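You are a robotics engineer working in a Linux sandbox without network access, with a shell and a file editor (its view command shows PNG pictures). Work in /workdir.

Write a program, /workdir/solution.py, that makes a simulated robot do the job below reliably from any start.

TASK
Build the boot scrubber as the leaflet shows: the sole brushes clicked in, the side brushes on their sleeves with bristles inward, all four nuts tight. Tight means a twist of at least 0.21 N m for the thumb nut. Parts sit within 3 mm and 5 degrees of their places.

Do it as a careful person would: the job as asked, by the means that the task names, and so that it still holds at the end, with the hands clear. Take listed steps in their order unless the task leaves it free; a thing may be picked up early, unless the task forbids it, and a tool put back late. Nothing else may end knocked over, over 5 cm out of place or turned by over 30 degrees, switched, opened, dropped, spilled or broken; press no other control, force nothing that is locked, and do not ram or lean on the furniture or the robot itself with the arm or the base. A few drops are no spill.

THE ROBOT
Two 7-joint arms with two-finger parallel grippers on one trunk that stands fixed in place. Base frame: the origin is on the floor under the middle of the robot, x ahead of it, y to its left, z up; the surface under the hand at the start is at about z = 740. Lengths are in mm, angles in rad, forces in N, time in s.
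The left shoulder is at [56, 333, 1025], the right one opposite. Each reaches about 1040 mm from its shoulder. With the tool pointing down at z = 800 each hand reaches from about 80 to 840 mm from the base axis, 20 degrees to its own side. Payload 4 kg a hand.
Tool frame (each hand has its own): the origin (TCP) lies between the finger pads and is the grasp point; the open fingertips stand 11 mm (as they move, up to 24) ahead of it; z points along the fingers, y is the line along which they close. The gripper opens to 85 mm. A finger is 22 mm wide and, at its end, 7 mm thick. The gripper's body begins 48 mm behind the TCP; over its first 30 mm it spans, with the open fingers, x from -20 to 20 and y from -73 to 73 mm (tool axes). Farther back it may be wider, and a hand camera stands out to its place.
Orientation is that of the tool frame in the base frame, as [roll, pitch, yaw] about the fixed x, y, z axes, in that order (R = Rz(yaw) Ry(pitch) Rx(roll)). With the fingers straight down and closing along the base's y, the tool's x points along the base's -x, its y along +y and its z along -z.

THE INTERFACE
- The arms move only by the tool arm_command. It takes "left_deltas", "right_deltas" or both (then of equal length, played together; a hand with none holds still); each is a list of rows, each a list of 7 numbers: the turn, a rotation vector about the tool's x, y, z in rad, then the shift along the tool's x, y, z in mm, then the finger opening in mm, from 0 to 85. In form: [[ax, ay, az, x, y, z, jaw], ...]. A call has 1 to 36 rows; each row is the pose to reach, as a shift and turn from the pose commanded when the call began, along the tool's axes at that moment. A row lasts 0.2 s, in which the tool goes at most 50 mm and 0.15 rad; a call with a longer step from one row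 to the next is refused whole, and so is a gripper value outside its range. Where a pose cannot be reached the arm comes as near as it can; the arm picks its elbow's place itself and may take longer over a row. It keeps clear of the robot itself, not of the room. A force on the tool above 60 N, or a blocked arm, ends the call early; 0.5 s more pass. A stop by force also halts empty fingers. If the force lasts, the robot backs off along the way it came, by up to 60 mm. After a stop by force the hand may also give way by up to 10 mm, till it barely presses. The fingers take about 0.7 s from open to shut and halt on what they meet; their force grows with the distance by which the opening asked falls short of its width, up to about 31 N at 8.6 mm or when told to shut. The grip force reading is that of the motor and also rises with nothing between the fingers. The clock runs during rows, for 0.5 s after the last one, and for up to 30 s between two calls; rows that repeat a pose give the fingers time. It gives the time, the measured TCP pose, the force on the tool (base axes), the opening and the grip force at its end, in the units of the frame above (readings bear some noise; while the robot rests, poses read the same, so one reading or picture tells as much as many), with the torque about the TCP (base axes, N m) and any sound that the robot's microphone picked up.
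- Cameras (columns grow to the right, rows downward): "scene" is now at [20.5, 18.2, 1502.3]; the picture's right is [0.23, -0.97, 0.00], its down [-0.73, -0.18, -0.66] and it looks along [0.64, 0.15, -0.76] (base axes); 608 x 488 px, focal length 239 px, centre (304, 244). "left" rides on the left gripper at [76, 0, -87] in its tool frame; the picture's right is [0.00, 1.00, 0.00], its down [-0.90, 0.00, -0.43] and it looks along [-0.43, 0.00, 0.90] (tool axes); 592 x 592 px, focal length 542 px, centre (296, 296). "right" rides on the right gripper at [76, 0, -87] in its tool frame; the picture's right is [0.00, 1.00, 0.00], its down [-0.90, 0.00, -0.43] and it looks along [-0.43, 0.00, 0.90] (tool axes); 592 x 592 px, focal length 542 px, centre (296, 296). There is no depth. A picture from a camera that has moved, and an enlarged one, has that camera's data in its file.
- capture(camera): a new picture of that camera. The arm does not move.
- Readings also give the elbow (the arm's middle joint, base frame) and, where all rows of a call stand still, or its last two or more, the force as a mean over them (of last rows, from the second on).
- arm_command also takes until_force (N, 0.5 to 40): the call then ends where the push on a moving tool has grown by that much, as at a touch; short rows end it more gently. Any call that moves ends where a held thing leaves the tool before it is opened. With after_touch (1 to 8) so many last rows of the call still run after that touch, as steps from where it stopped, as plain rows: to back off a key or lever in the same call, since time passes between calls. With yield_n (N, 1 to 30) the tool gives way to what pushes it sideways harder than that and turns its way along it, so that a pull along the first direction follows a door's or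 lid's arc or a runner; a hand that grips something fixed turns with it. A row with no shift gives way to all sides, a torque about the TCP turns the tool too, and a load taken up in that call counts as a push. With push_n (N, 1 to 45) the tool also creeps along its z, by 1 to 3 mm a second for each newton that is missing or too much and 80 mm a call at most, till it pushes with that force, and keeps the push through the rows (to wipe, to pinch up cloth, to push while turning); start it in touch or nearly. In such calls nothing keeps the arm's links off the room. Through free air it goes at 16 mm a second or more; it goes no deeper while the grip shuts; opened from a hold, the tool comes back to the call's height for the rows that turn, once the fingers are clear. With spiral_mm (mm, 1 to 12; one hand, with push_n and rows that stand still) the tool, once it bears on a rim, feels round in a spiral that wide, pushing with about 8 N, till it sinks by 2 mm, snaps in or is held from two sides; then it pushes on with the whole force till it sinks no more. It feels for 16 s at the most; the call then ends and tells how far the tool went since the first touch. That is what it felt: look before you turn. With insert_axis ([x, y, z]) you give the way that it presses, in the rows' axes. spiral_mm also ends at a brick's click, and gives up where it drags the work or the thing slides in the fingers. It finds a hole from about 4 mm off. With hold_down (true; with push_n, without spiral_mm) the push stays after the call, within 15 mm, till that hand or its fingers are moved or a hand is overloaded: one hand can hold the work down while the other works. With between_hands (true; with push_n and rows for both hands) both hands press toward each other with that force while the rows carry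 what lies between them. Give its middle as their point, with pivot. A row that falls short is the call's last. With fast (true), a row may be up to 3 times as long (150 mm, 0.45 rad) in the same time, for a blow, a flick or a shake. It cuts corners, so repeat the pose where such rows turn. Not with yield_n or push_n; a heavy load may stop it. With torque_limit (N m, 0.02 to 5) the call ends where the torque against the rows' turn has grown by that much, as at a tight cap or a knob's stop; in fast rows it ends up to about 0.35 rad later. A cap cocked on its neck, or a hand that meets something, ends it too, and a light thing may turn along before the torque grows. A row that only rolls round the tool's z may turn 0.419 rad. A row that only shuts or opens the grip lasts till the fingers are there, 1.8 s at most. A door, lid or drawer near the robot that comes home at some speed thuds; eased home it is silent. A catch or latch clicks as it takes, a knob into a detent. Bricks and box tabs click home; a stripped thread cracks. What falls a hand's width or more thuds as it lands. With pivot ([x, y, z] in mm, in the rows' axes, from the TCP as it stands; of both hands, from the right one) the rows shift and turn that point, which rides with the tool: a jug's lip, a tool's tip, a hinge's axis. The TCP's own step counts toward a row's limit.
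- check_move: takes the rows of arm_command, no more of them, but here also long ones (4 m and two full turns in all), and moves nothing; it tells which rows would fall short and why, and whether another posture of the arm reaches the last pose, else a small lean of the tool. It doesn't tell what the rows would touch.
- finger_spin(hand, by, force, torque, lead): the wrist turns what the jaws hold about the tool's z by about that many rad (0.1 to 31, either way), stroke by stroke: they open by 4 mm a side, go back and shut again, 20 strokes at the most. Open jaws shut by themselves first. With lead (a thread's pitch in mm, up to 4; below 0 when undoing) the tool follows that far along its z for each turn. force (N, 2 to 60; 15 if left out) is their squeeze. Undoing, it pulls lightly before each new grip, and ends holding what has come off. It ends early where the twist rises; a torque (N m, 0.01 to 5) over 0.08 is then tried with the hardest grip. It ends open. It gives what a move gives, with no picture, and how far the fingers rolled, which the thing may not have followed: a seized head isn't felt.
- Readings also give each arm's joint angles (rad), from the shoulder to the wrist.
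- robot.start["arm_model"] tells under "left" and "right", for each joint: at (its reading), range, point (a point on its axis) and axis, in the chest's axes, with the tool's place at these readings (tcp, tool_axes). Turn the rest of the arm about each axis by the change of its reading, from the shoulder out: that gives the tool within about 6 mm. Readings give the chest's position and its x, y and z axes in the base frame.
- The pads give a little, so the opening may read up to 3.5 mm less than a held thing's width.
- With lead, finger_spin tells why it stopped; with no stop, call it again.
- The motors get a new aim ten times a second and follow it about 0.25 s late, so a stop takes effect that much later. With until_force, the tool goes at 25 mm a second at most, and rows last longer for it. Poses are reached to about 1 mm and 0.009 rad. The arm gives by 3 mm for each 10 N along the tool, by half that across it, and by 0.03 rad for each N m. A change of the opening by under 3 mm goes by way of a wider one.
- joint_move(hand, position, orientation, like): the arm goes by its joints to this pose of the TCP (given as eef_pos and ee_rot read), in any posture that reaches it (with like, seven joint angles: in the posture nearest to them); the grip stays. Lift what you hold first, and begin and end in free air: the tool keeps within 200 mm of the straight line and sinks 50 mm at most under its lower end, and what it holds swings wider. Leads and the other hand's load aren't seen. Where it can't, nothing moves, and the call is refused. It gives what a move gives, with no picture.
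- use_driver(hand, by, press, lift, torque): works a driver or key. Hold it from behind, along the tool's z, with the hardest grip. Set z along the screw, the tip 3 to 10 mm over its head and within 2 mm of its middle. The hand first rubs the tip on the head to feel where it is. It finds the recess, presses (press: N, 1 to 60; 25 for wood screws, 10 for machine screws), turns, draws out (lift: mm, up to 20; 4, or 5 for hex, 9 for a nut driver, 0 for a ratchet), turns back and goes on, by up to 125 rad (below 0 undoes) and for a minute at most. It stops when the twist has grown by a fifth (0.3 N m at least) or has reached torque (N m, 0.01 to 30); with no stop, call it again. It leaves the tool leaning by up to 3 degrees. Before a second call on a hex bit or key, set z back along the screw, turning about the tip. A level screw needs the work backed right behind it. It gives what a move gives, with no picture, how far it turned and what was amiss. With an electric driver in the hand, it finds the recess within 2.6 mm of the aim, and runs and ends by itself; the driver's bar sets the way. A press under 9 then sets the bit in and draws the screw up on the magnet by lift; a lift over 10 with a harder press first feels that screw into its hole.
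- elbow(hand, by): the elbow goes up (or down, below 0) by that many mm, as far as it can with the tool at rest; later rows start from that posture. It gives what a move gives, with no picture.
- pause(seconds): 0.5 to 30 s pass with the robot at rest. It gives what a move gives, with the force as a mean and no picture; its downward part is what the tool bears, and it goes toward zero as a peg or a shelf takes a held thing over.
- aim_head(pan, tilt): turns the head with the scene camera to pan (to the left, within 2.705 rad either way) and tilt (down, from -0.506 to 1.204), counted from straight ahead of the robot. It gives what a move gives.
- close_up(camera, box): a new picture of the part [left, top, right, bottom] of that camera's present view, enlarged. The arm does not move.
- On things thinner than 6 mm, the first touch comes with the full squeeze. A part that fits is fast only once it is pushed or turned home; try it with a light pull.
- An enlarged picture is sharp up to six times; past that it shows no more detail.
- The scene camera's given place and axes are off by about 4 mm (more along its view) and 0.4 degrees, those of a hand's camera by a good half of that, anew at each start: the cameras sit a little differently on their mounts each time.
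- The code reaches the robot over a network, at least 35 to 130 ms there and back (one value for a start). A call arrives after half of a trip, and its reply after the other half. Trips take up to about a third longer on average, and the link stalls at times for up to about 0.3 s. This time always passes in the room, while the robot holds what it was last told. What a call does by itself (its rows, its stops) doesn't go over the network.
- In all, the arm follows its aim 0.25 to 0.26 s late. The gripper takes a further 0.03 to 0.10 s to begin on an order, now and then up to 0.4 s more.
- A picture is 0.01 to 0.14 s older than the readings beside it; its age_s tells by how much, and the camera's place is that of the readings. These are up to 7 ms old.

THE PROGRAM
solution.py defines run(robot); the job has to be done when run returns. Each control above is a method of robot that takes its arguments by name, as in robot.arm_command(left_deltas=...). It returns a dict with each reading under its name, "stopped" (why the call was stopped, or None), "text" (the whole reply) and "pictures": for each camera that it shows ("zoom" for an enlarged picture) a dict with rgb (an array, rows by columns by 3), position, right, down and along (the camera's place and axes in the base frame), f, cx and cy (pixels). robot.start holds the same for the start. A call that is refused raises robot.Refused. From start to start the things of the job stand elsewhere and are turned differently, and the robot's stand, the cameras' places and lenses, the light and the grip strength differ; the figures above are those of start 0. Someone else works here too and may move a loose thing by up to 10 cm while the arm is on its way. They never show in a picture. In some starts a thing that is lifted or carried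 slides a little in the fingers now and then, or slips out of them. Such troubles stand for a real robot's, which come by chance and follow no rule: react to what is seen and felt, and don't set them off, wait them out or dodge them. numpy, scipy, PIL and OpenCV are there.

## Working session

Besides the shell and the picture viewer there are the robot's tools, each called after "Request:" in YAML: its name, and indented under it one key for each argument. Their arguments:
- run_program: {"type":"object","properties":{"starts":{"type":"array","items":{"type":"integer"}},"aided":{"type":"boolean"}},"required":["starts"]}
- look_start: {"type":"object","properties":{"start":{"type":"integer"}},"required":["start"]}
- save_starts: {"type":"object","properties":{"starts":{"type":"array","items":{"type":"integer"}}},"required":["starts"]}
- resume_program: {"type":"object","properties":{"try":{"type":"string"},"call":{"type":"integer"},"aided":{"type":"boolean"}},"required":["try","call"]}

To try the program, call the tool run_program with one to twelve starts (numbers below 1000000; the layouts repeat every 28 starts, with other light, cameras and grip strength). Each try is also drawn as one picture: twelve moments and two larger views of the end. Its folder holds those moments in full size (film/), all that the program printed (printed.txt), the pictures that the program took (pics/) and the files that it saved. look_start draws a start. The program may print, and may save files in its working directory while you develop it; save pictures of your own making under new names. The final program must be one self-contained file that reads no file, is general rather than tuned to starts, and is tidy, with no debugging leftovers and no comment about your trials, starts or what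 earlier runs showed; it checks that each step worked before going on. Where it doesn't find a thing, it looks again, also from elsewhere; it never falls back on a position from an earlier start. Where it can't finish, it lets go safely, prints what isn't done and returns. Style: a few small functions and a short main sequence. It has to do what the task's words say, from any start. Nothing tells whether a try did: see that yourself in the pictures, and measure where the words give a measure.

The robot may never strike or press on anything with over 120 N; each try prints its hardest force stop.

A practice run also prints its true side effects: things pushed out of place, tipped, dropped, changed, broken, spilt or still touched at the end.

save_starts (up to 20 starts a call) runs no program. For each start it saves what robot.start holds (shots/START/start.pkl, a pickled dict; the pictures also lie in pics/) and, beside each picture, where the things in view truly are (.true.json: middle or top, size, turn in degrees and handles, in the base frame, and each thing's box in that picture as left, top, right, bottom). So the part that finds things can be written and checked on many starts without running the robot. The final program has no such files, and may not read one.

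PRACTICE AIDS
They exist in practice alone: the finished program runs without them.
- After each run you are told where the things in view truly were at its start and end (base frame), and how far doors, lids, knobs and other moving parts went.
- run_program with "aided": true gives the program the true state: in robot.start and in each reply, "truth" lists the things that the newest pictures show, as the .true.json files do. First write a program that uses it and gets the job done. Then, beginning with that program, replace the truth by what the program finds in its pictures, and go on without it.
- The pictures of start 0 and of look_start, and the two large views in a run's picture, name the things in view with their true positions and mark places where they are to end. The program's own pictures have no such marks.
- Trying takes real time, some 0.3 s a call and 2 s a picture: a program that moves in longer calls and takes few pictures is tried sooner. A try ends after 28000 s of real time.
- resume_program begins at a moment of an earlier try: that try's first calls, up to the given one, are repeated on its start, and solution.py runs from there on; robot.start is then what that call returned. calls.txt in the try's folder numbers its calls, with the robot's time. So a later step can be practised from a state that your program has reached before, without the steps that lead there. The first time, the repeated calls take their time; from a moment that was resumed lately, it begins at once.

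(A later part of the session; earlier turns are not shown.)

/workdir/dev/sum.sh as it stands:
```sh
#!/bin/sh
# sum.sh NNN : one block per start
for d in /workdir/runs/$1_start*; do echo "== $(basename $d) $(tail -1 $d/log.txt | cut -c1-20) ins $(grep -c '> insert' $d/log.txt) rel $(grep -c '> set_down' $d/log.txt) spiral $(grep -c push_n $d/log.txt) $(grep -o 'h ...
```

Request:
run_program:
  starts: [0,4,13,22,26,1]
  aided: true

```text
start 0: the program ran to its end; ended at 487 s after 291 calls; force stops 0; side effects: none; picture: runs/013_start0/film.png
truly, at the start (base frame, mm): scrubber plate middle [500.0, 72.0, 799.0], turned -88.0 degrees; side brush middle [562.0, -142.0, 762.0], turned -176.0 degrees; side brush middle [447.0, -302.0, 762.0], turned 0.0 degrees; spacer sleeve middle [348.0, 174.0, 765.0], turned 147.0 degrees; spacer sleeve middle [665.0, 168.0, 765.0], turned 142.0 degrees; spacer sleeve middle [326.0, 400.0, 765.0], turned 125.0 degrees; spacer sleeve middle [606.0, 222.0, 765.0], turned 77.0 degrees; sole brush middle [378.0, 351.0, 762.0], turned 94.0 degrees; sole brush middle [484.0, 403.0, 762.0], turned -174.0 degrees; sole brush middle [479.0, 537.0, 762.0], turned 4.0 degrees; thumb nut middle [336.0, 4.0, 748.0], turned 37.0 degrees; thumb nut middle [684.0, 71.0, 748.0], turned -142.0 degrees; thumb nut middle [630.0, -364.0, 748.0], turned 35.0 degrees; thumb nut middle [651.0, 15.0, 748.0], turned -16.0 degrees
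truly, at the end (base frame, mm): scrubber plate middle [500.0, 72.0, 799.0], turned -88.0 degrees; side brush middle [562.0, -142.0, 762.0], turned -176.0 degrees; side brush middle [447.0, -302.0, 762.0], turned 0.0 degrees; spacer sleeve middle [348.0, 174.0, 765.0], turned 147.0 degrees; spacer sleeve middle [665.0, 168.0, 765.0], turned 142.0 degrees; spacer sleeve middle [326.0, 400.0, 765.0], turned 125.0 degrees; spacer sleeve middle [606.0, 222.0, 765.0], turned 77.0 degrees; sole brush middle [500.0, 72.0, 772.0], turned -89.0 degrees; sole brush middle [566.0, 74.0, 772.0], turned 92.0 degrees; sole brush middle [434.0, 70.0, 772.0], turned -88.0 degrees; thumb nut middle [336.0, 4.0, 748.0], turned 37.0 degrees; thumb nut middle [684.0, 71.0, 748.0], turned -142.0 degrees; thumb nut middle [630.0, -364.0, 748.0], turned 35.0 degrees; thumb nut middle [651.0, 15.0, 748.0], turned -16.0 degrees

start 4: the program ran to its end; ended at 646 s after 376 calls; force stops 0; side effects: none; picture: runs/013_start4/film.png
truly, at the start (base frame, mm): scrubber plate middle [688.0, 15.0, 799.0], turned -116.0 degrees; side brush middle [562.0, -215.0, 762.0], turned -19.0 degrees; side brush middle [578.0, -434.0, 762.0], turned -165.0 degrees; spacer sleeve middle [619.0, 453.0, 765.0], turned 81.0 degrees; spacer sleeve middle [708.0, 265.0, 765.0], turned -127.0 degrees; spacer sleeve middle [753.0, 218.0, 765.0], turned 3.0 degrees; spacer sleeve middle [547.0, 459.0, 765.0], turned -68.0 degrees; sole brush middle [617.0, 233.0, 762.0], turned 174.0 degrees; sole brush middle [908.0, 209.0, 762.0], turned -171.0 degrees; sole brush middle [491.0, -19.0, 762.0], turned 101.0 degrees; thumb nut middle [868.0, -288.0, 748.0], turned -55.0 degrees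; thumb nut middle [787.0, -262.0, 748.0], turned -13.0 degrees; thumb nut middle [753.0, -511.0, 748.0], turned -133.0 degrees; thumb nut middle [729.0, -371.0, 748.0], turned 67.0 degrees
truly, at the end (base frame, mm): scrubber plate middle [617.0, 75.0, 799.0], turned -117.0 degrees; side brush middle [562.0, -215.0, 762.0], turned -19.0 degrees; side brush middle [578.0, -434.0, 762.0], turned -165.0 degrees; spacer sleeve middle [619.0, 453.0, 765.0], turned 81.0 degrees; spacer sleeve middle [708.0, 265.0, 765.0], turned -127.0 degrees; spacer sleeve middle [753.0, 218.0, 765.0], turned 3.0 degrees; spacer sleeve middle [547.0, 459.0, 765.0], turned -68.0 degrees; sole brush middle [535.0, 329.0, 763.0], turned -175.0 degrees; sole brush middle [510.0, 303.0, 799.0], turned 60.0 degrees; sole brush middle [545.0, 283.0, 756.0], turned -175.0 degrees; thumb nut middle [868.0, -288.0, 748.0], turned -55.0 degrees; thumb nut middle [787.0, -262.0, 748.0], turned -13.0 degrees; thumb nut middle [753.0, -511.0, 748.0], turned -133.0 degrees; thumb nut middle [729.0, -371.0, 748.0], turned 67.0 degrees

start 13: the program ran to its end; ended at 761 s after 544 calls; force stops 0; side effects: none; picture: runs/013_start13/film.png
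truly, at the start (base frame, mm): scrubber plate middle [487.0, 53.0, 799.0], turned -92.0 degrees; side brush middle [492.0, -150.0, 762.0], turned 171.0 degrees; side brush middle [519.0, -352.0, 762.0], turned 70.0 degrees; spacer sleeve middle [456.0, 395.0, 765.0], turned -101.0 degrees; spacer sleeve middle [483.0, 525.0, 750.0], turned 177.0 degrees; spacer sleeve middle [701.0, 364.0, 765.0], turned 141.0 degrees; spacer sleeve middle [381.0, 523.0, 765.0], turned 53.0 degrees; sole brush middle [467.0, 293.0, 762.0], turned -117.0 degrees; sole brush middle [664.0, 301.0, 762.0], turned -174.0 degrees; sole brush middle [693.0, 110.0, 762.0], turned -54.0 degrees; thumb nut middle [729.0, -205.0, 748.0], turned -38.0 degrees; thumb nut middle [740.0, -126.0, 748.0], turned 39.0 degrees; thumb nut middle [734.0, -63.0, 748.0], turned -60.0 degrees; thumb nut middle [646.0, -117.0, 748.0], turned -23.0 degrees; leaflet middle [907.0, 92.0, 873.0], turned -94.0 degrees
truly, at the end (base frame, mm): scrubber plate middle [487.0, 53.0, 799.0], turned -92.0 degrees; side brush middle [490.0, 131.0, 821.0], turned 178.0 degrees; side brush middle [484.0, -25.0, 821.0], turned -2.0 degrees; spacer sleeve middle [417.0, -36.0, 774.0], turned -155.0 degrees; spacer sleeve middle [557.0, 142.0, 774.0], turned 119.0 degrees; sole brush middle [421.0, 55.0, 772.0], turned 88.0 degrees; sole brush middle [553.0, 50.0, 772.0], turned 88.0 degrees; sole brush middle [487.0, 53.0, 772.0], turned -92.0 degrees; thumb nut middle [549.0, -42.0, 858.0], turned -40.0 degrees; thumb nut middle [556.0, 142.0, 858.0], turned -12.0 degrees; thumb nut middle [424.0, 147.0, 858.0], turned -128.0 degrees; thumb nut middle [417.0, -37.0, 858.0], turned -48.0 degrees

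start 22: the program ran to its end; ended at 1274 s after 838 calls; force stops 1, the hardest at 60 N; side effects: none; picture: runs/013_start22/film.png
truly, at the start (base frame, mm): scrubber plate middle [704.0, -24.0, 799.0], turned 176.0 degrees; side brush middle [475.0, -108.0, 762.0], turned 116.0 degrees; side brush middle [532.0, -363.0, 762.0], turned 166.0 degrees; spacer sleeve middle [433.0, 169.0, 765.0], turned -70.0 degrees; spacer sleeve middle [560.0, 141.0, 765.0], turned -124.0 degrees; spacer sleeve middle [660.0, 225.0, 765.0], turned 40.0 degrees; spacer sleeve middle [631.0, 147.0, 765.0], turned -69.0 degrees; sole brush middle [792.0, 412.0, 762.0], turned -59.0 degrees; sole brush middle [509.0, 238.0, 762.0], turned 65.0 degrees; sole brush middle [754.0, 233.0, 762.0], turned 60.0 degrees; thumb nut middle [489.0, 68.0, 748.0], turned 85.0 degrees; thumb nut middle [646.0, -221.0, 748.0], turned -164.0 degrees; thumb nut middle [749.0, -518.0, 748.0], turned 103.0 degrees; thumb nut middle [631.0, -451.0, 748.0], turned -124.0 degrees
truly, at the end (base frame, mm): scrubber plate middle [572.0, -12.0, 799.0], turned 176.0 degrees; side brush middle [650.0, -17.0, 821.0], turned 86.0 degrees; side brush middle [495.0, -7.0, 821.0], turned -94.0 degrees; spacer sleeve middle [485.0, 60.0, 774.0], turned -72.0 degrees; spacer sleeve middle [476.0, -72.0, 774.0], turned -151.0 degrees; spacer sleeve middle [668.0, 48.0, 774.0], turned 11.0 degrees; spacer sleeve middle [660.0, -84.0, 774.0], turned -93.0 degrees; sole brush middle [572.0, -12.0, 772.0], turned -4.0 degrees; sole brush middle [577.0, 54.0, 772.0], turned -4.0 degrees; sole brush middle [568.0, -78.0, 772.0], turned -4.0 degrees; thumb nut middle [476.0, -71.0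, 858.0], turned 151.0 degrees; thumb nut middle [660.0, -84.0, 858.0], turned -96.0 degrees; thumb nut middle [669.0, 48.0, 858.0], turned -135.0 degrees; thumb nut middle [485.0, 60.0, 858.0], turned -27.0 degrees

start 26: the program ran to its end; ended at 993 s after 610 calls; force stops 0; side effects: none; picture: runs/013_start26/film.png
truly, at the start (base frame, mm): scrubber plate middle [707.0, -83.0, 799.0], turned -169.0 degrees; side brush middle [680.0, -276.0, 762.0], turned 0.0 degrees; side brush middle [536.0, -437.0, 762.0], turned 125.0 degrees; spacer sleeve middle [485.0, 22.0, 765.0], turned 21.0 degrees; spacer sleeve middle [611.0, 458.0, 765.0], turned -125.0 degrees; spacer sleeve middle [588.0, 277.0, 773.0], turned 122.0 degrees; spacer sleeve middle [481.0, 346.0, 750.0], turned -96.0 degrees; sole brush middle [551.0, 174.0, 762.0], turned -117.0 degrees; sole brush middle [509.0, -85.0, 762.0], turned 58.0 degrees; sole brush middle [679.0, 123.0, 762.0], turned 146.0 degrees; thumb nut middle [744.0, -411.0, 748.0], turned 161.0 degrees; thumb nut middle [855.0, -315.0, 748.0], turned -177.0 degrees; thumb nut middle [652.0, -397.0, 748.0], turned -2.0 degrees
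truly, at the end (base frame, mm): scrubber plate middle [614.0, -142.0, 799.0], turned -169.0 degrees; side brush middle [530.0, -598.0, 762.0], turned -60.0 degrees; side brush middle [536.0, -437.0, 762.0], turned 125.0 degrees; spacer sleeve middle [485.0, 22.0, 765.0], turned 21.0 degrees; spacer sleeve middle [611.0, 458.0, 765.0], turned -125.0 degrees; spacer sleeve middle [588.0, 277.0, 773.0], turned 122.0 degrees; spacer sleeve middle [481.0, 346.0, 750.0], turned -96.0 degrees; sole brush middle [601.0, -78.0, 772.0], turned -169.0 degrees; sole brush middle [626.0, -207.0, 772.0], turned 11.0 degrees; sole brush middle [589.0, -10.0, 762.0], turned -169.0 degrees; thumb nut middle [744.0, -411.0, 748.0], turned 161.0 degrees; thumb nut middle [855.0, -440.0, 748.0], turned 73.0 degrees; thumb nut middle [855.0, -315.0, 748.0], turned -177.0 degrees; thumb nut middle [652.0, -397.0, 748.0], turned -2.0 degrees

start 1: the program ran to its end; ended at 567 s after 379 calls; force stops 0; side effects: scrubber sleeve is still touched; picture: runs/013_start1/film.png
truly, at the start (base frame, mm): scrubber plate middle [585.0, -103.0, 799.0], turned -92.0 degrees; side brush middle [539.0, -274.0, 762.0], turned -1.0 degrees; side brush middle [605.0, -540.0, 762.0], turned 16.0 degrees; spacer sleeve middle [436.0, 287.0, 765.0], turned -160.0 degrees; spacer sleeve middle [426.0, -38.0, 765.0], turned -41.0 degrees; spacer sleeve middle [790.0, -38.0, 765.0], turned -31.0 degrees; spacer sleeve middle [870.0, 179.0, 765.0], turned 130.0 degrees; sole brush middle [738.0, 89.0, 762.0], turned -93.0 degrees; sole brush middle [609.0, 99.0, 762.0], turned -43.0 degrees; sole brush middle [454.0, 215.0, 762.0], turned 156.0 degrees; thumb nut middle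 [750.0, -271.0, 748.0], turned 38.0 degrees; thumb nut middle [667.0, -401.0, 748.0], turned -61.0 degrees; thumb nut middle [615.0, -390.0, 748.0], turned -83.0 degrees; thumb nut middle [758.0, -336.0, 748.0], turned 110.0 degrees
truly, at the end (base frame, mm): scrubber plate middle [585.0, -103.0, 799.0], turned -92.0 degrees; side brush middle [539.0, -274.0, 762.0], turned -1.0 degrees; side brush middle [605.0, -540.0, 762.0], turned 16.0 degrees; spacer sleeve middle [523.0, -9.0, 774.0], turned 157.0 degrees; spacer sleeve middle [517.0, -193.0, 774.0], turned -55.0 degrees; spacer sleeve middle [649.0, -197.0, 774.0], turned -85.0 degrees; spacer sleeve middle [818.0, 181.0, 900.0], turned 129.0 degrees; sole brush middle [585.0, -103.0, 772.0], turned 88.0 degrees; sole brush middle [519.0, -101.0, 772.0], turned -91.0 degrees; sole brush middle [651.0, -105.0, 772.0], turned -92.0 degrees; thumb nut middle [750.0, -271.0, 748.0], turned 38.0 degrees; thumb nut middle [667.0, -401.0, 748.0], turned -61.0 degrees; thumb nut middle [615.0, -390.0, 748.0], turned -83.0 degrees; thumb nut middle [758.0, -336.0, 748.0], turned 110.0 degrees; leaflet middle [950.0, -176.0, 873.0], turned -92.0 degrees
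```

```bash
cd /workdir; dev/sum.sh 013
```

```text
== 013_start0   487.2 cpu 94.42136 ins 4 rel 2 spiral 0  3 heard: snap 
  162.6 a sole brush has shifted too far in the fingers
  355.2 a sole brush is not where it was
  407.7 a sole brush slipped from the fingers
  444.8 no hand can get at a sole brush
  469.1 no hand can get at a sole brush
  469.1 Not done: ['sole brush', 'sleeve', 'sleeve', 'sleeve', 'sleeve', 'side brush', 'side brush', 'nut', 'n
== 013_start1   567.3 cpu 71.78064 ins 6 rel 7 spiral 0  3 heard: snap 
  506.1 the left arm did not arrive: None
  521.0 the left arm did not arrive: None
  534.8 the left arm did not arrive: None
  550.0 the left arm did not arrive: None
  564.0 the left arm did not arrive: None
  564.0 Not done: ['sleeve', 'side brush', 'side brush', 'nut', 'nut', 'nut', 'nut'] 4 nuts not tight
== 013_start13   760.8 cpu 45.21199 ins 13 rel 3 spiral 0  3 heard: snap 
  750.7 The boot scrubber is built.
== 013_start22  1273.8 cpu 132.3836 ins 14 rel 7 spiral 0  3 heard: snap 
  359.2 a sole brush has shifted too far in the fingers
  453.7 the left arm did not arrive: stopped in row 2 (left hand): the force on the tool passed its limit at 6
  871.0 a side brush is not where it was
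  934.1 no hand can get at a side brush
 1265.0 The boot scrubber is built.
== 013_start26   992.6 cpu 147.0511 ins 3 rel 2 spiral 0  2 heard: snap 1 heard: thud 
  501.9 a sole brush slipped from the fingers
  668.8 no sole brush is to be found
  773.0 no sole brush is to be found
  877.3 no sole brush is to be found
  984.1 no sole brush is to be found
  984.1 Not done: ['sole brush', 'sleeve', 'sleeve', 'sleeve', 'sleeve', 'side brush', 'side brush', 'nut', 'n
== 013_start4   646.2 cpu 113.3193 ins 0 rel 4 spiral 0 
  207.4 the right arm did not arrive: None
  341.3 a sole brush is not where it was
  398.4 the left arm did not arrive: None
  533.5 a sole brush is not where it was
  638.6 a sole brush is not where it was
  638.6 Not done: ['sole brush', 'sole brush', 'sole brush', 'sleeve', 'sleeve', 'sleeve', 'sleeve', 'side bru
```

```bash
cd /workdir; cat dev/p1_geom.py dev/p2_things.py dev/p3_vision.py
```

```text
"""Builds the boot scrubber: sole brushes, sleeves, side brushes, thumb nuts. Lengths in mm, angles in rad."""
from copy import copy
from dataclasses import dataclass, field, replace
from itertools import product

import cv2
import numpy as np
from scipy.optimize import least_squares
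from scipy.spatial import KDTree
from scipy.spatial.transform import Rotation

PI = np.pi
TABLE = 740.0
OVER_POSTS, LOOK_HEIGHT = TABLE + 134, TABLE + 175
WORK_AREA = ((230, -720), (1050, 720))
UPPER_ARM, FOREARM, HAND = 420.9, 314.4, 309.5
HOME_JOINTS = [-0.74, 0.4, 0.0, 1.7, 0.0, 1.05, 0.0]
NUT_TORQUE, THREAD_PITCH = 0.3, 1.25


class Trouble(Exception):
    """A step did not work out."""


# ---------------------------------------------------------------- geometry

def frame(shift=(0, 0, 0), turn=(0, 0, 0)):
    pose = np.eye(4)
    pose[:3, :3] = cv2.Rodrigues(np.array(turn, float))[0]
    pose[:3, 3] = shift
    return pose


def flat(x, y, z, yaw=0.0):
    return frame((x, y, z), (0, 0, yaw))


def apply(pose, points):
    return np.asarray(points, float) @ pose[:3, :3].T + pose[:3, 3]


def raised(pose, height):
    return flat(0, 0, height) @ pose


def distance(pose, other):
    return np.linalg.norm(pose[:3, 3] - other[:3, 3])


def unit(vector):
    return vector / (np.linalg.norm(vector) + 1e-9)


def wrap(angle):
    return (angle + PI) % (2 * PI) - PI


def tool_pose(point, heading, lean=(0, 0)):
    """Fingers down, the camera looking toward the heading, then leaned about the tool's x and y."""
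    return flat(*point, heading) @ np.diag([-1.0, 1, -1, 1]) @ frame(turn=(*lean, 0))


def heading_and_lean(pose):
    """The inverse of tool_pose."""
    up = -pose[:3, 2]
    swing = unit(np.cross([0, 0, 1], up)) * np.arccos(np.clip(up[2], -1, 1))
    level = frame(turn=-swing) @ pose
    return np.arctan2(-level[0, 1], level[1, 1]), (level[:3, :3].T @ swing)[:2]


def fingertip(opening):
    """How far the fingertips stand ahead of the TCP."""
    return np.sqrt(57.15 ** 2 - (opening / 2 - 5.2) ** 2) - 32.6


def prism(outline, low, high):
    """A convex solid, given as points round its foot and its top."""
    return np.array([[*point, z] for z in (low, high) for point in outline], float)


def box(length, width, low, high, x=0, y=0):
    corners = np.array([[1, 1], [-1, 1], [-1, -1], [1, -1], [1, 1]]) * [length / 2, width / 2] + [x, y]
    sides = [np.linspace(a, b, int(np.linalg.norm(b - a) / 9) + 1, endpoint=False)
             for a, b in zip(corners, corners[1:])]
    return prism(np.vstack(sides), low, high)


def cylinder(diameter, low, high, x=0, y=0):
    angles = np.linspace(0, 2 * PI, 36, endpoint=False)
    return prism(np.c_[np.cos(angles), np.sin(angles)] * diameter / 2 + [x, y], low, high)


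def grown(solid, margin):
    middle, half = solid.mean(0), np.ptp(solid, axis=0) / 2 + 1e-6
    return middle + (solid - middle) * np.maximum(1 + margin / half, 0)


def filled(solid):
    """Points all through a solid."""
    middle, size = solid.mean(0), np.ptp(solid, axis=0)
    layers = product(np.linspace(1, 0.2, int(min(size[:2]) / 20) + 1), np.linspace(-1, 1, int(size[2] / 14) + 2))
    return np.vstack([middle + (solid[:len(solid) // 2] - middle) * [across, across, up] for across, up in layers])


# ---------------------------------------------------------------- the things

@dataclass(eq=False)
class Kind:
    name: str
    body: np.ndarray
    colour: str
    marks: list = field(default_factory=list)      # (points, colour) that tell it from other things
    faces: list = field(default_factory=list)      # (outline on its top or foot, colour within, colour without)
    bristles: list = field(default_factory=list)
    bulk: list = field(default_factory=list)       # further solids to keep clear of
    rests: list = field(default_factory=lambda: [np.eye(4)])
    twins: list = field(default_factory=lambda: [np.eye(4)])    # turns that leave it as it is
    holds: list = field(default_factory=list)
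    width: float = 0                               # between the fingers
    entry: float = 0                               # height over its seat at which it first meets its place
    let_go: float = 0                              # height over its seat at which it is let go

    def __post_init__(self):
        self.cloud = np.vstack([filled(solid) for solid in (self.body, *self.bristles, *self.bulk)])
        self.footprint = self.cloud[np.unique((self.cloud / 12).round(), axis=0, return_index=True)[1]]
        self.size = np.ptp(self.body, axis=0).max()
        self.round = len(self.twins) > 2


@dataclass(eq=False)
class Hold:
    """A way to grip a thing."""
    cost: float
    tool: np.ndarray    # in the thing's frame
    opening: float
    upright: bool


@dataclass(eq=False)
class Thing:
    kind: Kind
    pose: np.ndarray

    @property
    def cloud(self):
        return apply(self.pose, self.kind.cloud)

    @property
    def solids(self):
        return [apply(self.pose, solid) for solid in (self.kind.body, *self.kind.bristles)]

    @property
    def middle(self):
        return apply(self.pose, self.kind.body.mean(0))


def holes(diameter, height, colour, spots=((0, 0),)):
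    return [(cylinder(diameter, z, z, *spot), "any", colour) for z in (0, height) for spot in spots]


def holds(width, heights, pitches=(0,), headings=(0,), shifts=(0,), rolls=(0,)):
    """Grips with the fingertips at those heights over a thing's foot, the cheapest first."""
    found = []
    for height, heading, shift, pitch, roll in product(heights, headings, shifts, np.radians(pitches), np.radians(rolls)):
        opening = width * np.cos(roll) + 45 * abs(np.sin(roll)) + 13
        lowest = 3 + 11 * abs(np.sin(pitch)) + (opening / 2 + 7) * abs(np.sin(roll))
        tool = (frame((shift, 0, max(height, lowest)), (roll, 0, 0)) @ tool_pose((0, 0, 0), heading, (0, pitch))
                @ frame((0, 0, -fingertip(width))))
        cost = 5 * abs(pitch) + 10 * abs(roll) + abs(shift) / 20 + abs(height - heights[0]) / 10
        found.append(Hold(cost, tool, opening, pitch == roll == 0))
    return sorted(found, key=lambda hold: hold.cost)


def round_twins(height):
    ends = [np.eye(4), frame((0, 0, height), (0, PI, 0))]
    return [end @ flat(0, 0, 0, yaw) for end in ends for yaw in np.arange(16) * PI / 8]


HALF_TURN = [np.eye(4), flat(0, 0, 0, PI)]
BRUSH_LEANS = dict(pitches=(0, 12, 24, 36, 48), rolls=(0, -8, 8, -16, 16, -24, 24), shifts=(0, -25, 25))
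POSTS = list(product((-92, 92), (-66, 66)))

PLATE = Kind("plate", box(240, 210, 0, 7), "green", twins=HALF_TURN,
             bulk=[box(130, 174, 9, 15)] + [cylinder(8, 9, 119, x, y) for x, y in POSTS])
FRAME = Kind("frame", box(127, 39, 9, 15), "green", twins=HALF_TURN, width=39, holds=holds(39, [11], (0, 12, 24)))
BOARD = Kind("peg board", box(250, 70, 0, 8), "wood", bulk=[box(195, 8, 8, 24)])
# The leaflet is known by its dark picture of the scrubber from above.
LEAFLET = Kind("leaflet", box(118, 103, 0, 0, 128, 64.5), "ink", bulk=[box(420, 297, -15, 0, 0, 148)],
               marks=[(np.vstack([box(36, 1, 0, 0, 128, y) for y in (48, 81)]), "green"),
                      (np.vstack([box(1, 70, 0, 0, x, 64.5) for x in (83, 173)]), "wood")],
               rests=[frame(turn=(1.1, 0, 0))])
SOLE = Kind("sole brush", box(119.5, 31.7, 0.3, 19.7), "wood", bristles=[box(110, 25, 20, 45)],
            marks=[(box(96, 12, 32, 38), "dark")], twins=HALF_TURN,
            width=32, holds=holds(32, (11, 15), **BRUSH_LEANS), entry=7)
SLEEVE = Kind("sleeve", cylinder(19.9, 0.4, 49.6), "red", faces=holes(9.4, 49, "red"), twins=round_twins(50),
              rests=[np.eye(4), frame((-25, 0, 10), (0, PI / 2, 0))],
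              width=20, entry=110, let_go=9.5,
              holds=holds(20, [36], (0, 15, 30)) + holds(20, (30, 22), (45, 55, -45, -55)) + holds(20, [25], [90], shifts=[-6]))
SIDE = Kind("side brush", box(190, 28, 0, 44, y=-14), "wood", bristles=[box(108, 28, 6, 38, y=14)],
            marks=[(box(90, 10, 20, 30, y=14), "ink"), (box(180, 18, 44, 44, y=-14), "wood")],
            faces=[(box(190, 28, 44, 44, y=-14), "wood", "any"), *holes(10, 44, "wood", ((-66, -14), (66, -14)))],
            width=56, holds=holds(56, [22], headings=(0, PI), **BRUSH_LEANS), entry=60)
NUT = Kind("nut", cylinder(29.4, 4.5, 15.8), "yellow", bulk=[cylinder(16, 0, 4.5)], twins=round_twins(16)[:16],
           faces=[(cylinder(29.2, 16, 16), "yellow", "any"), *holes(9, 16, "yellow")],
           width=30, holds=holds(30, [4], (0, 12, 24, 36, 48)), entry=16, let_go=7.5)

# Where the parts belong, in the plate's frame and in the leaflet's order.
PLACES = ([Thing(SOLE, flat(0, y, 9)) for y in (-66, 0, 66)] + [Thing(SLEEVE, flat(x, y, 9)) for x, y in POSTS]
          + [Thing(SIDE, flat(78 * side, 0, 59, side * PI / 2)) for side in (-1, 1)]
          + [Thing(NUT, flat(x, y, 103)) for x, y in POSTS])


# ---------------------------------------------------------------- seeing

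def camera_pose(picture):
    pose = np.eye(4)
    pose[:3] = np.column_stack([picture[key] for key in ("right", "down", "along", "position")])
    return pose


class View:
    """A white-balanced picture, sorted into colours, with its camera."""

    def __init__(self, picture, pose):
        self.pose, self.f = pose, picture["f"]
        self.centre = np.array([picture["cx"], picture["cy"]]) - 0.5
        pixels = picture["rgb"][::4, ::4].reshape(-1, 3).astype(float)
        greys = pixels[np.ptp(pixels, axis=1) <= 0.3 * pixels.max(1)]
        white = np.median(greys[greys.sum(1) >= np.percentile(greys.sum(1), 70)], axis=0)
        self.rgb = (picture["rgb"] / (white + 1)).astype(np.float32)
        hue, saturation, value = cv2.split(cv2.cvtColor(cv2.GaussianBlur(self.rgb, (0, 0), 0.7), cv2.COLOR_RGB2HSV))
        warm = (hue > 15) & (hue < 62) & (saturation > 0.3) & (value > 0.2)
        self.colours = {
            "any": value >= 0,
            "dark": value < 0.28,
            "pale": (saturation < 0.2) & (value > 0.55),
            "ink": (saturation > 0.22) | (value < 0.4),
            "green": (hue > 85) & (hue < 168) & (saturation > 0.13) & (value > 0.08) & (value < 0.8),
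            "red": ((hue < 14) | (hue > 345)) & (saturation > 0.4) & (value > 0.15),
            "wood": warm,
            "yellow": warm & (hue + 30 * saturation > 55.5),
        }
        self.hidden = np.zeros(value.shape, np.uint8)

    def project(self, points):
        local = (points - self.pose[:3, 3]) @ self.pose[:3, :3]
        return self.centre + self.f * local[..., :2] / np.maximum(local[..., 2:], 20)

    def read(self, mask, points, beyond=False):
        """The mask's value where the points show."""
        column, row = np.moveaxis(np.floor(self.project(points) + 0.5).astype(int), -1, 0)
        within = (column >= 0) & (row >= 0) & (column < mask.shape[1]) & (row < mask.shape[0])
        return np.where(within, mask[row * within, column * within], beyond)

    def shade(self, mask, solids):
        for solid in solids:
            cv2.fillConvexPoly(mask, cv2.convexHull(self.project(solid).round().astype(np.int32)), 1)
        return mask


def sample(image, pixels):
    return cv2.remap(image.astype(np.float32), pixels.astype(np.float32), None, cv2.INTER_LINEAR)


def silhouette(view, solid):
    """Points of a solid along its outline in the picture, and the outline's outward normals there."""
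    pixels = view.project(solid)
    start = cv2.convexHull(pixels.astype(np.float32), returnPoints=False)[:, 0]
    end = np.roll(start, -1)
    steps = pixels[end] - pixels[start]
    lengths = np.linalg.norm(steps, axis=1) + 1e-9
    ends = np.cumsum(lengths)
    along = np.linspace(0, ends[-1], int(np.clip(ends[-1] / 5, 30, 300)), endpoint=False)
    side = np.searchsorted(ends, along, "right")
    share = ((ends[side] - along) / lengths[side])[:, None]
    return share * solid[start[side]] + (1 - share) * solid[end[side]], (steps / lengths[:, None])[side, ::-1] * [1, -1]


def find_edges(view, pixels, normals, within, without, reach):
    """For each pixel, how far along its normal one colour gives way to the other (NaN if nowhere near)."""
    offsets = np.arange(-reach - 4, reach + 4.1, 0.5)
    lines = pixels[:, None] + offsets[:, None] * normals[:, None]
    inner, outer = sample(within, lines), sample(without, lines)
    rgb = sum(sample(view.rgb, lines + aside * normals[:, None, ::-1] * [1, -1]) for aside in (-1, 0, 1)) / 3
    strength = (np.linalg.norm(rgb[:, 9:-7] - rgb[:, 7:-9], axis=2) * np.exp(-0.5 * (offsets[8:-8] / (reach + 1)) ** 2)
                * np.minimum(inner[:, 3:-13], inner[:, 1:-15]) * np.minimum(outer[:, 13:-3], outer[:, 15:-1]))
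    best = strength.argmax(1) + 8
    slopes = np.diff(rgb[np.arange(len(pixels))[:, None], best[:, None] + np.arange(-4, 5)], axis=1)
    weights = np.maximum((slopes * slopes[:, 2:6].sum(1, keepdims=True)).sum(2), 0) ** 2 + 1e-15
    found = offsets[best] + weights @ np.arange(-1.75, 2, 0.5) / weights.sum(1)
    return np.where(strength.max(1) > 0.025, found, np.nan)


def match_outline(view, kind, pose, reach):
    """The kind's outline points that should show, with their normals and the pixels of the edges near them."""
    colours, matches = view.colours, []
    reach = int(2 + reach * view.f / distance(pose, view.pose))
    covered = view.shade(view.hidden.copy(), Thing(kind, pose).solids[1:])
    rim = colours["wood" if kind is NUT else kind.colour]
    outlines = [(kind.body, rim, np.where(rim, 0.25, 1 - 0.4 * colours["dark"]), covered)]
    for face, within, without in kind.faces:
        if unit(view.pose[:3, 3] - apply(pose, face.mean(0))) @ pose[:3, 2] * (1 if face[0, 2] else -1) > 0.4:
            outlines.append((face, colours[within], colours[without], view.hidden))
    for solid, within, without, hidden in outlines:
        points, normals = silhouette(view, apply(pose, solid))
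        pixels = view.project(points)
        pixels += find_edges(view, pixels, normals, within, without, reach)[:, None] * normals
        matches.append(np.c_[apply(np.linalg.inv(pose), points), normals, pixels][view.read(hidden, points, 1) == 0])
    return np.vstack(matches)


def misses(view, pose, matches):
    """In pixels, how far each outline point lies from its edge; large where it has none."""
    gaps = ((view.project(apply(pose, matches[:, :3])) - matches[:, 5:]) * matches[:, 3:5]).sum(1)
    return np.nan_to_num(gaps, nan=50)


def fit_outline(views, kind, place, spread, reach):
    """Finds the numbers, each about 0 give or take its spread, for which the pose place(numbers, view) fits.

    Also returns the share of the outline that bears them out, in the worst of the views.
    """
    def gaps(scaled):
        return [misses(view, place(scaled * spread, view), found) for view, found in zip(views, matches)]

    def residuals(scaled):
        miss = np.concatenate(gaps(scaled)) / (0.6 + near)
        return np.r_[(0.6 + near) * np.sign(miss) * np.sqrt(np.log1p(miss ** 2)), scaled]

    best = np.zeros(len(spread))
    for near in reach * np.array([1, 0.6, 0.3, 0.12, 0.05]):
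        matches = [match_outline(view, kind, place(best * spread, view), near) for view in views]
        best = least_squares(residuals, best, x_scale="jac", max_nfev=12).x
    hits = [abs(gap) < 1 + 0.4 * view.f / distance(place(best * spread, view), view.pose)
            for view, gap in zip(views, gaps(best))]
    return best * spread, min(hit.sum() / max(len(hit), 12) for hit in hits)


def refine(views, thing, reach=8.0, rise=0.01):
    """The better pose of a thing that rests about `rise` or less above or below it, and how well that fits."""
    def place(numbers, _=None):
        return flat(*thing.pose[:3, 3] + numbers[:3], numbers[3]) @ flat(*-thing.pose[:3, 3]) @ thing.pose

    numbers, support = fit_outline(views, thing.kind, place, np.array([reach, reach, rise, reach / 50]), reach)
    return place(numbers), support


def candidates(view, kind, rest, area):
    """Poses within the area (two corners) at which the kind's colours show, the likeliest first."""
    margin = np.clip(kind.size / 30, 3.5, 8)
    own = view.colours[kind.colour] | (view.colours["dark"] | view.colours["wood"] if kind.bristles else False)
    probes = [(points, view.colours[colour]) for points, colour in kind.marks] + [(grown(kind.body, -margin), own)]
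    grid = np.mgrid[area[0][0]:area[1][0]:margin, area[0][1]:area[1][1]:margin, TABLE:TABLE + 1].reshape(3, -1).T
    grid = grid[view.read(own, grid + [0, 0, apply(rest, kind.body.mean(0))[2]])]
    ranked = []
    turn = 0.01 if kind.round and rest[2, 2] > 0.9 else PI if len(kind.twins) > 1 else 2 * PI
    for yaw in np.arange(0, turn, 0.2 if kind.round else 0.09):
        pose = flat(0, 0, 0, yaw) @ rest
        spots, score = grid - apply(pose, kind.body.mean(0)) * [1, 1, 0], np.ones(len(grid))
        for points, mask in probes:
            score = score * view.read(mask, spots[:, None] + apply(pose, points[::len(points) // 24 + 1])).mean(1)
            spots, score = spots[score > 0.5], score[score > 0.5]
        alone = 1 - view.read(own, spots[:, None] + apply(pose, grown(kind.body, margin)), True).mean(1)
        coloured = view.read(view.colours[kind.colour], spots[:, None] + apply(pose, grown(kind.body, -2))).mean(1)
        ranks = score ** 2 * alone * np.minimum(4 * coloured, 1)
        ranked += [(rank, spot, pose) for rank, spot in zip(ranks, spots) if rank > 0.12]
    return np.array([flat(*spot) @ pose for _, spot, pose in sorted(ranked, key=lambda entry: -entry[0])]).reshape(-1, 4, 4)


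def detect(view, kind, area, count, rise):
    """Up to so many things of a kind in a picture, the surest first."""
    fits, marks = [], np.c_[kind.body[::len(kind.body) // 4], np.ones(4)].T
    for rest in kind.rests:
        poses = candidates(view, kind, rest, area)
        for _ in range(count + 4):
            if len(poses):
                fits.append(refine([view], Thing(kind, poses[0]), rise=rise))
                taken = view.shade(view.hidden.copy(), [apply(fits[-1][0], kind.body)] * int(fits[-1][1] > 0.85))
                unlike = abs((poses - poses[0]) @ marks).max(axis=(1, 2)) > 12 + kind.size / 12
                poses = poses[unlike & (view.read(taken, (poses @ marks.mean(1))[:, :3], 1) == 0)]
    found, taken = [], view.hidden.copy()
    for pose, support in sorted(fits, key=lambda fit: -fit[1]):
        thing = Thing(kind, pose)
        if support > 0.62 and not view.read(taken, thing.middle, 1):
            found.append(thing)
            view.shade(taken, thing.solids[:1])
    return found[:count]


def table_extent(view, points):
    """Two corners of the stretch of table on which the points lie, carried on to its sides."""
    extent = np.array([points.min(0), points.max(0)])[:, :2]
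    for corner, step in zip(extent, (-10, 10)):
        line = np.c_[extent[0, 0] + np.arange(100, 450, 10), np.zeros(35), np.full(35, TABLE)]
        while view.read(view.colours["pale"], line + [0, corner[1] + 3 * step, 0]).mean() > 0.3:
            corner[1] += step
    return extent


def table_view(robot, correction):
    """One sharp picture of the whole table, pieced together from close-ups of the scene camera."""
    whole, scale = robot.capture(camera="scene")["pictures"]["scene"], 2.6
    mosaic = {key: whole[key] * scale for key in ("f", "cx", "cy")}
    mosaic["rgb"] = cv2.resize(whole["rgb"], None, fx=scale, fy=scale, interpolation=cv2.INTER_CUBIC)
    view = View(whole, camera_pose(whole) @ correction)
    for y in (420, -420, 0):
        corners = view.project(np.array([(x, y + side, z) for x, z in ((270, TABLE), (980, 850)) for side in (-280, 280)]))
        corners = corners.clip(0, whole["rgb"].shape[1::-1])
        part = robot.close_up(camera="scene", box=[*map(int, corners.min(0)), *map(int, corners.max(0))])["pictures"]["zoom"]
        zoom = mosaic["f"] / part["f"]
        shift = [mosaic[key] - 0.5 - zoom * (part[key] - 0.5) for key in ("cx", "cy")]
        cv2.warpAffine(part["rgb"], np.c_[np.eye(2) * zoom, shift], mosaic["rgb"].shape[1::-1], mosaic["rgb"],
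                       borderMode=cv2.BORDER_TRANSPARENT)
    return View(mosaic, view.pose)


def calibrate(views, plate, plate_slack, mount_slack):
    """The plate's pose and the correction to the camera's mount with which the pictures agree."""
    def moved(numbers):
        return plate.pose @ flat(*numbers[:2], 0, numbers[2])

    def place(numbers, view):
        return view.pose @ frame(numbers[3:6], numbers[6:]) @ np.linalg.inv(view.pose) @ moved(numbers)

    spread = np.r_[plate_slack * np.array([1, 1, 0.005]), mount_slack * np.array([.5, .5, 1, .001, .001, .001])]
    numbers, support = fit_outline(views, plate.kind, place, spread, 15)
    if support < 0.5:
        raise Trouble("the plate is not where it was")
    return moved(numbers), np.linalg.inv(frame(numbers[3:6], numbers[6:]))
```

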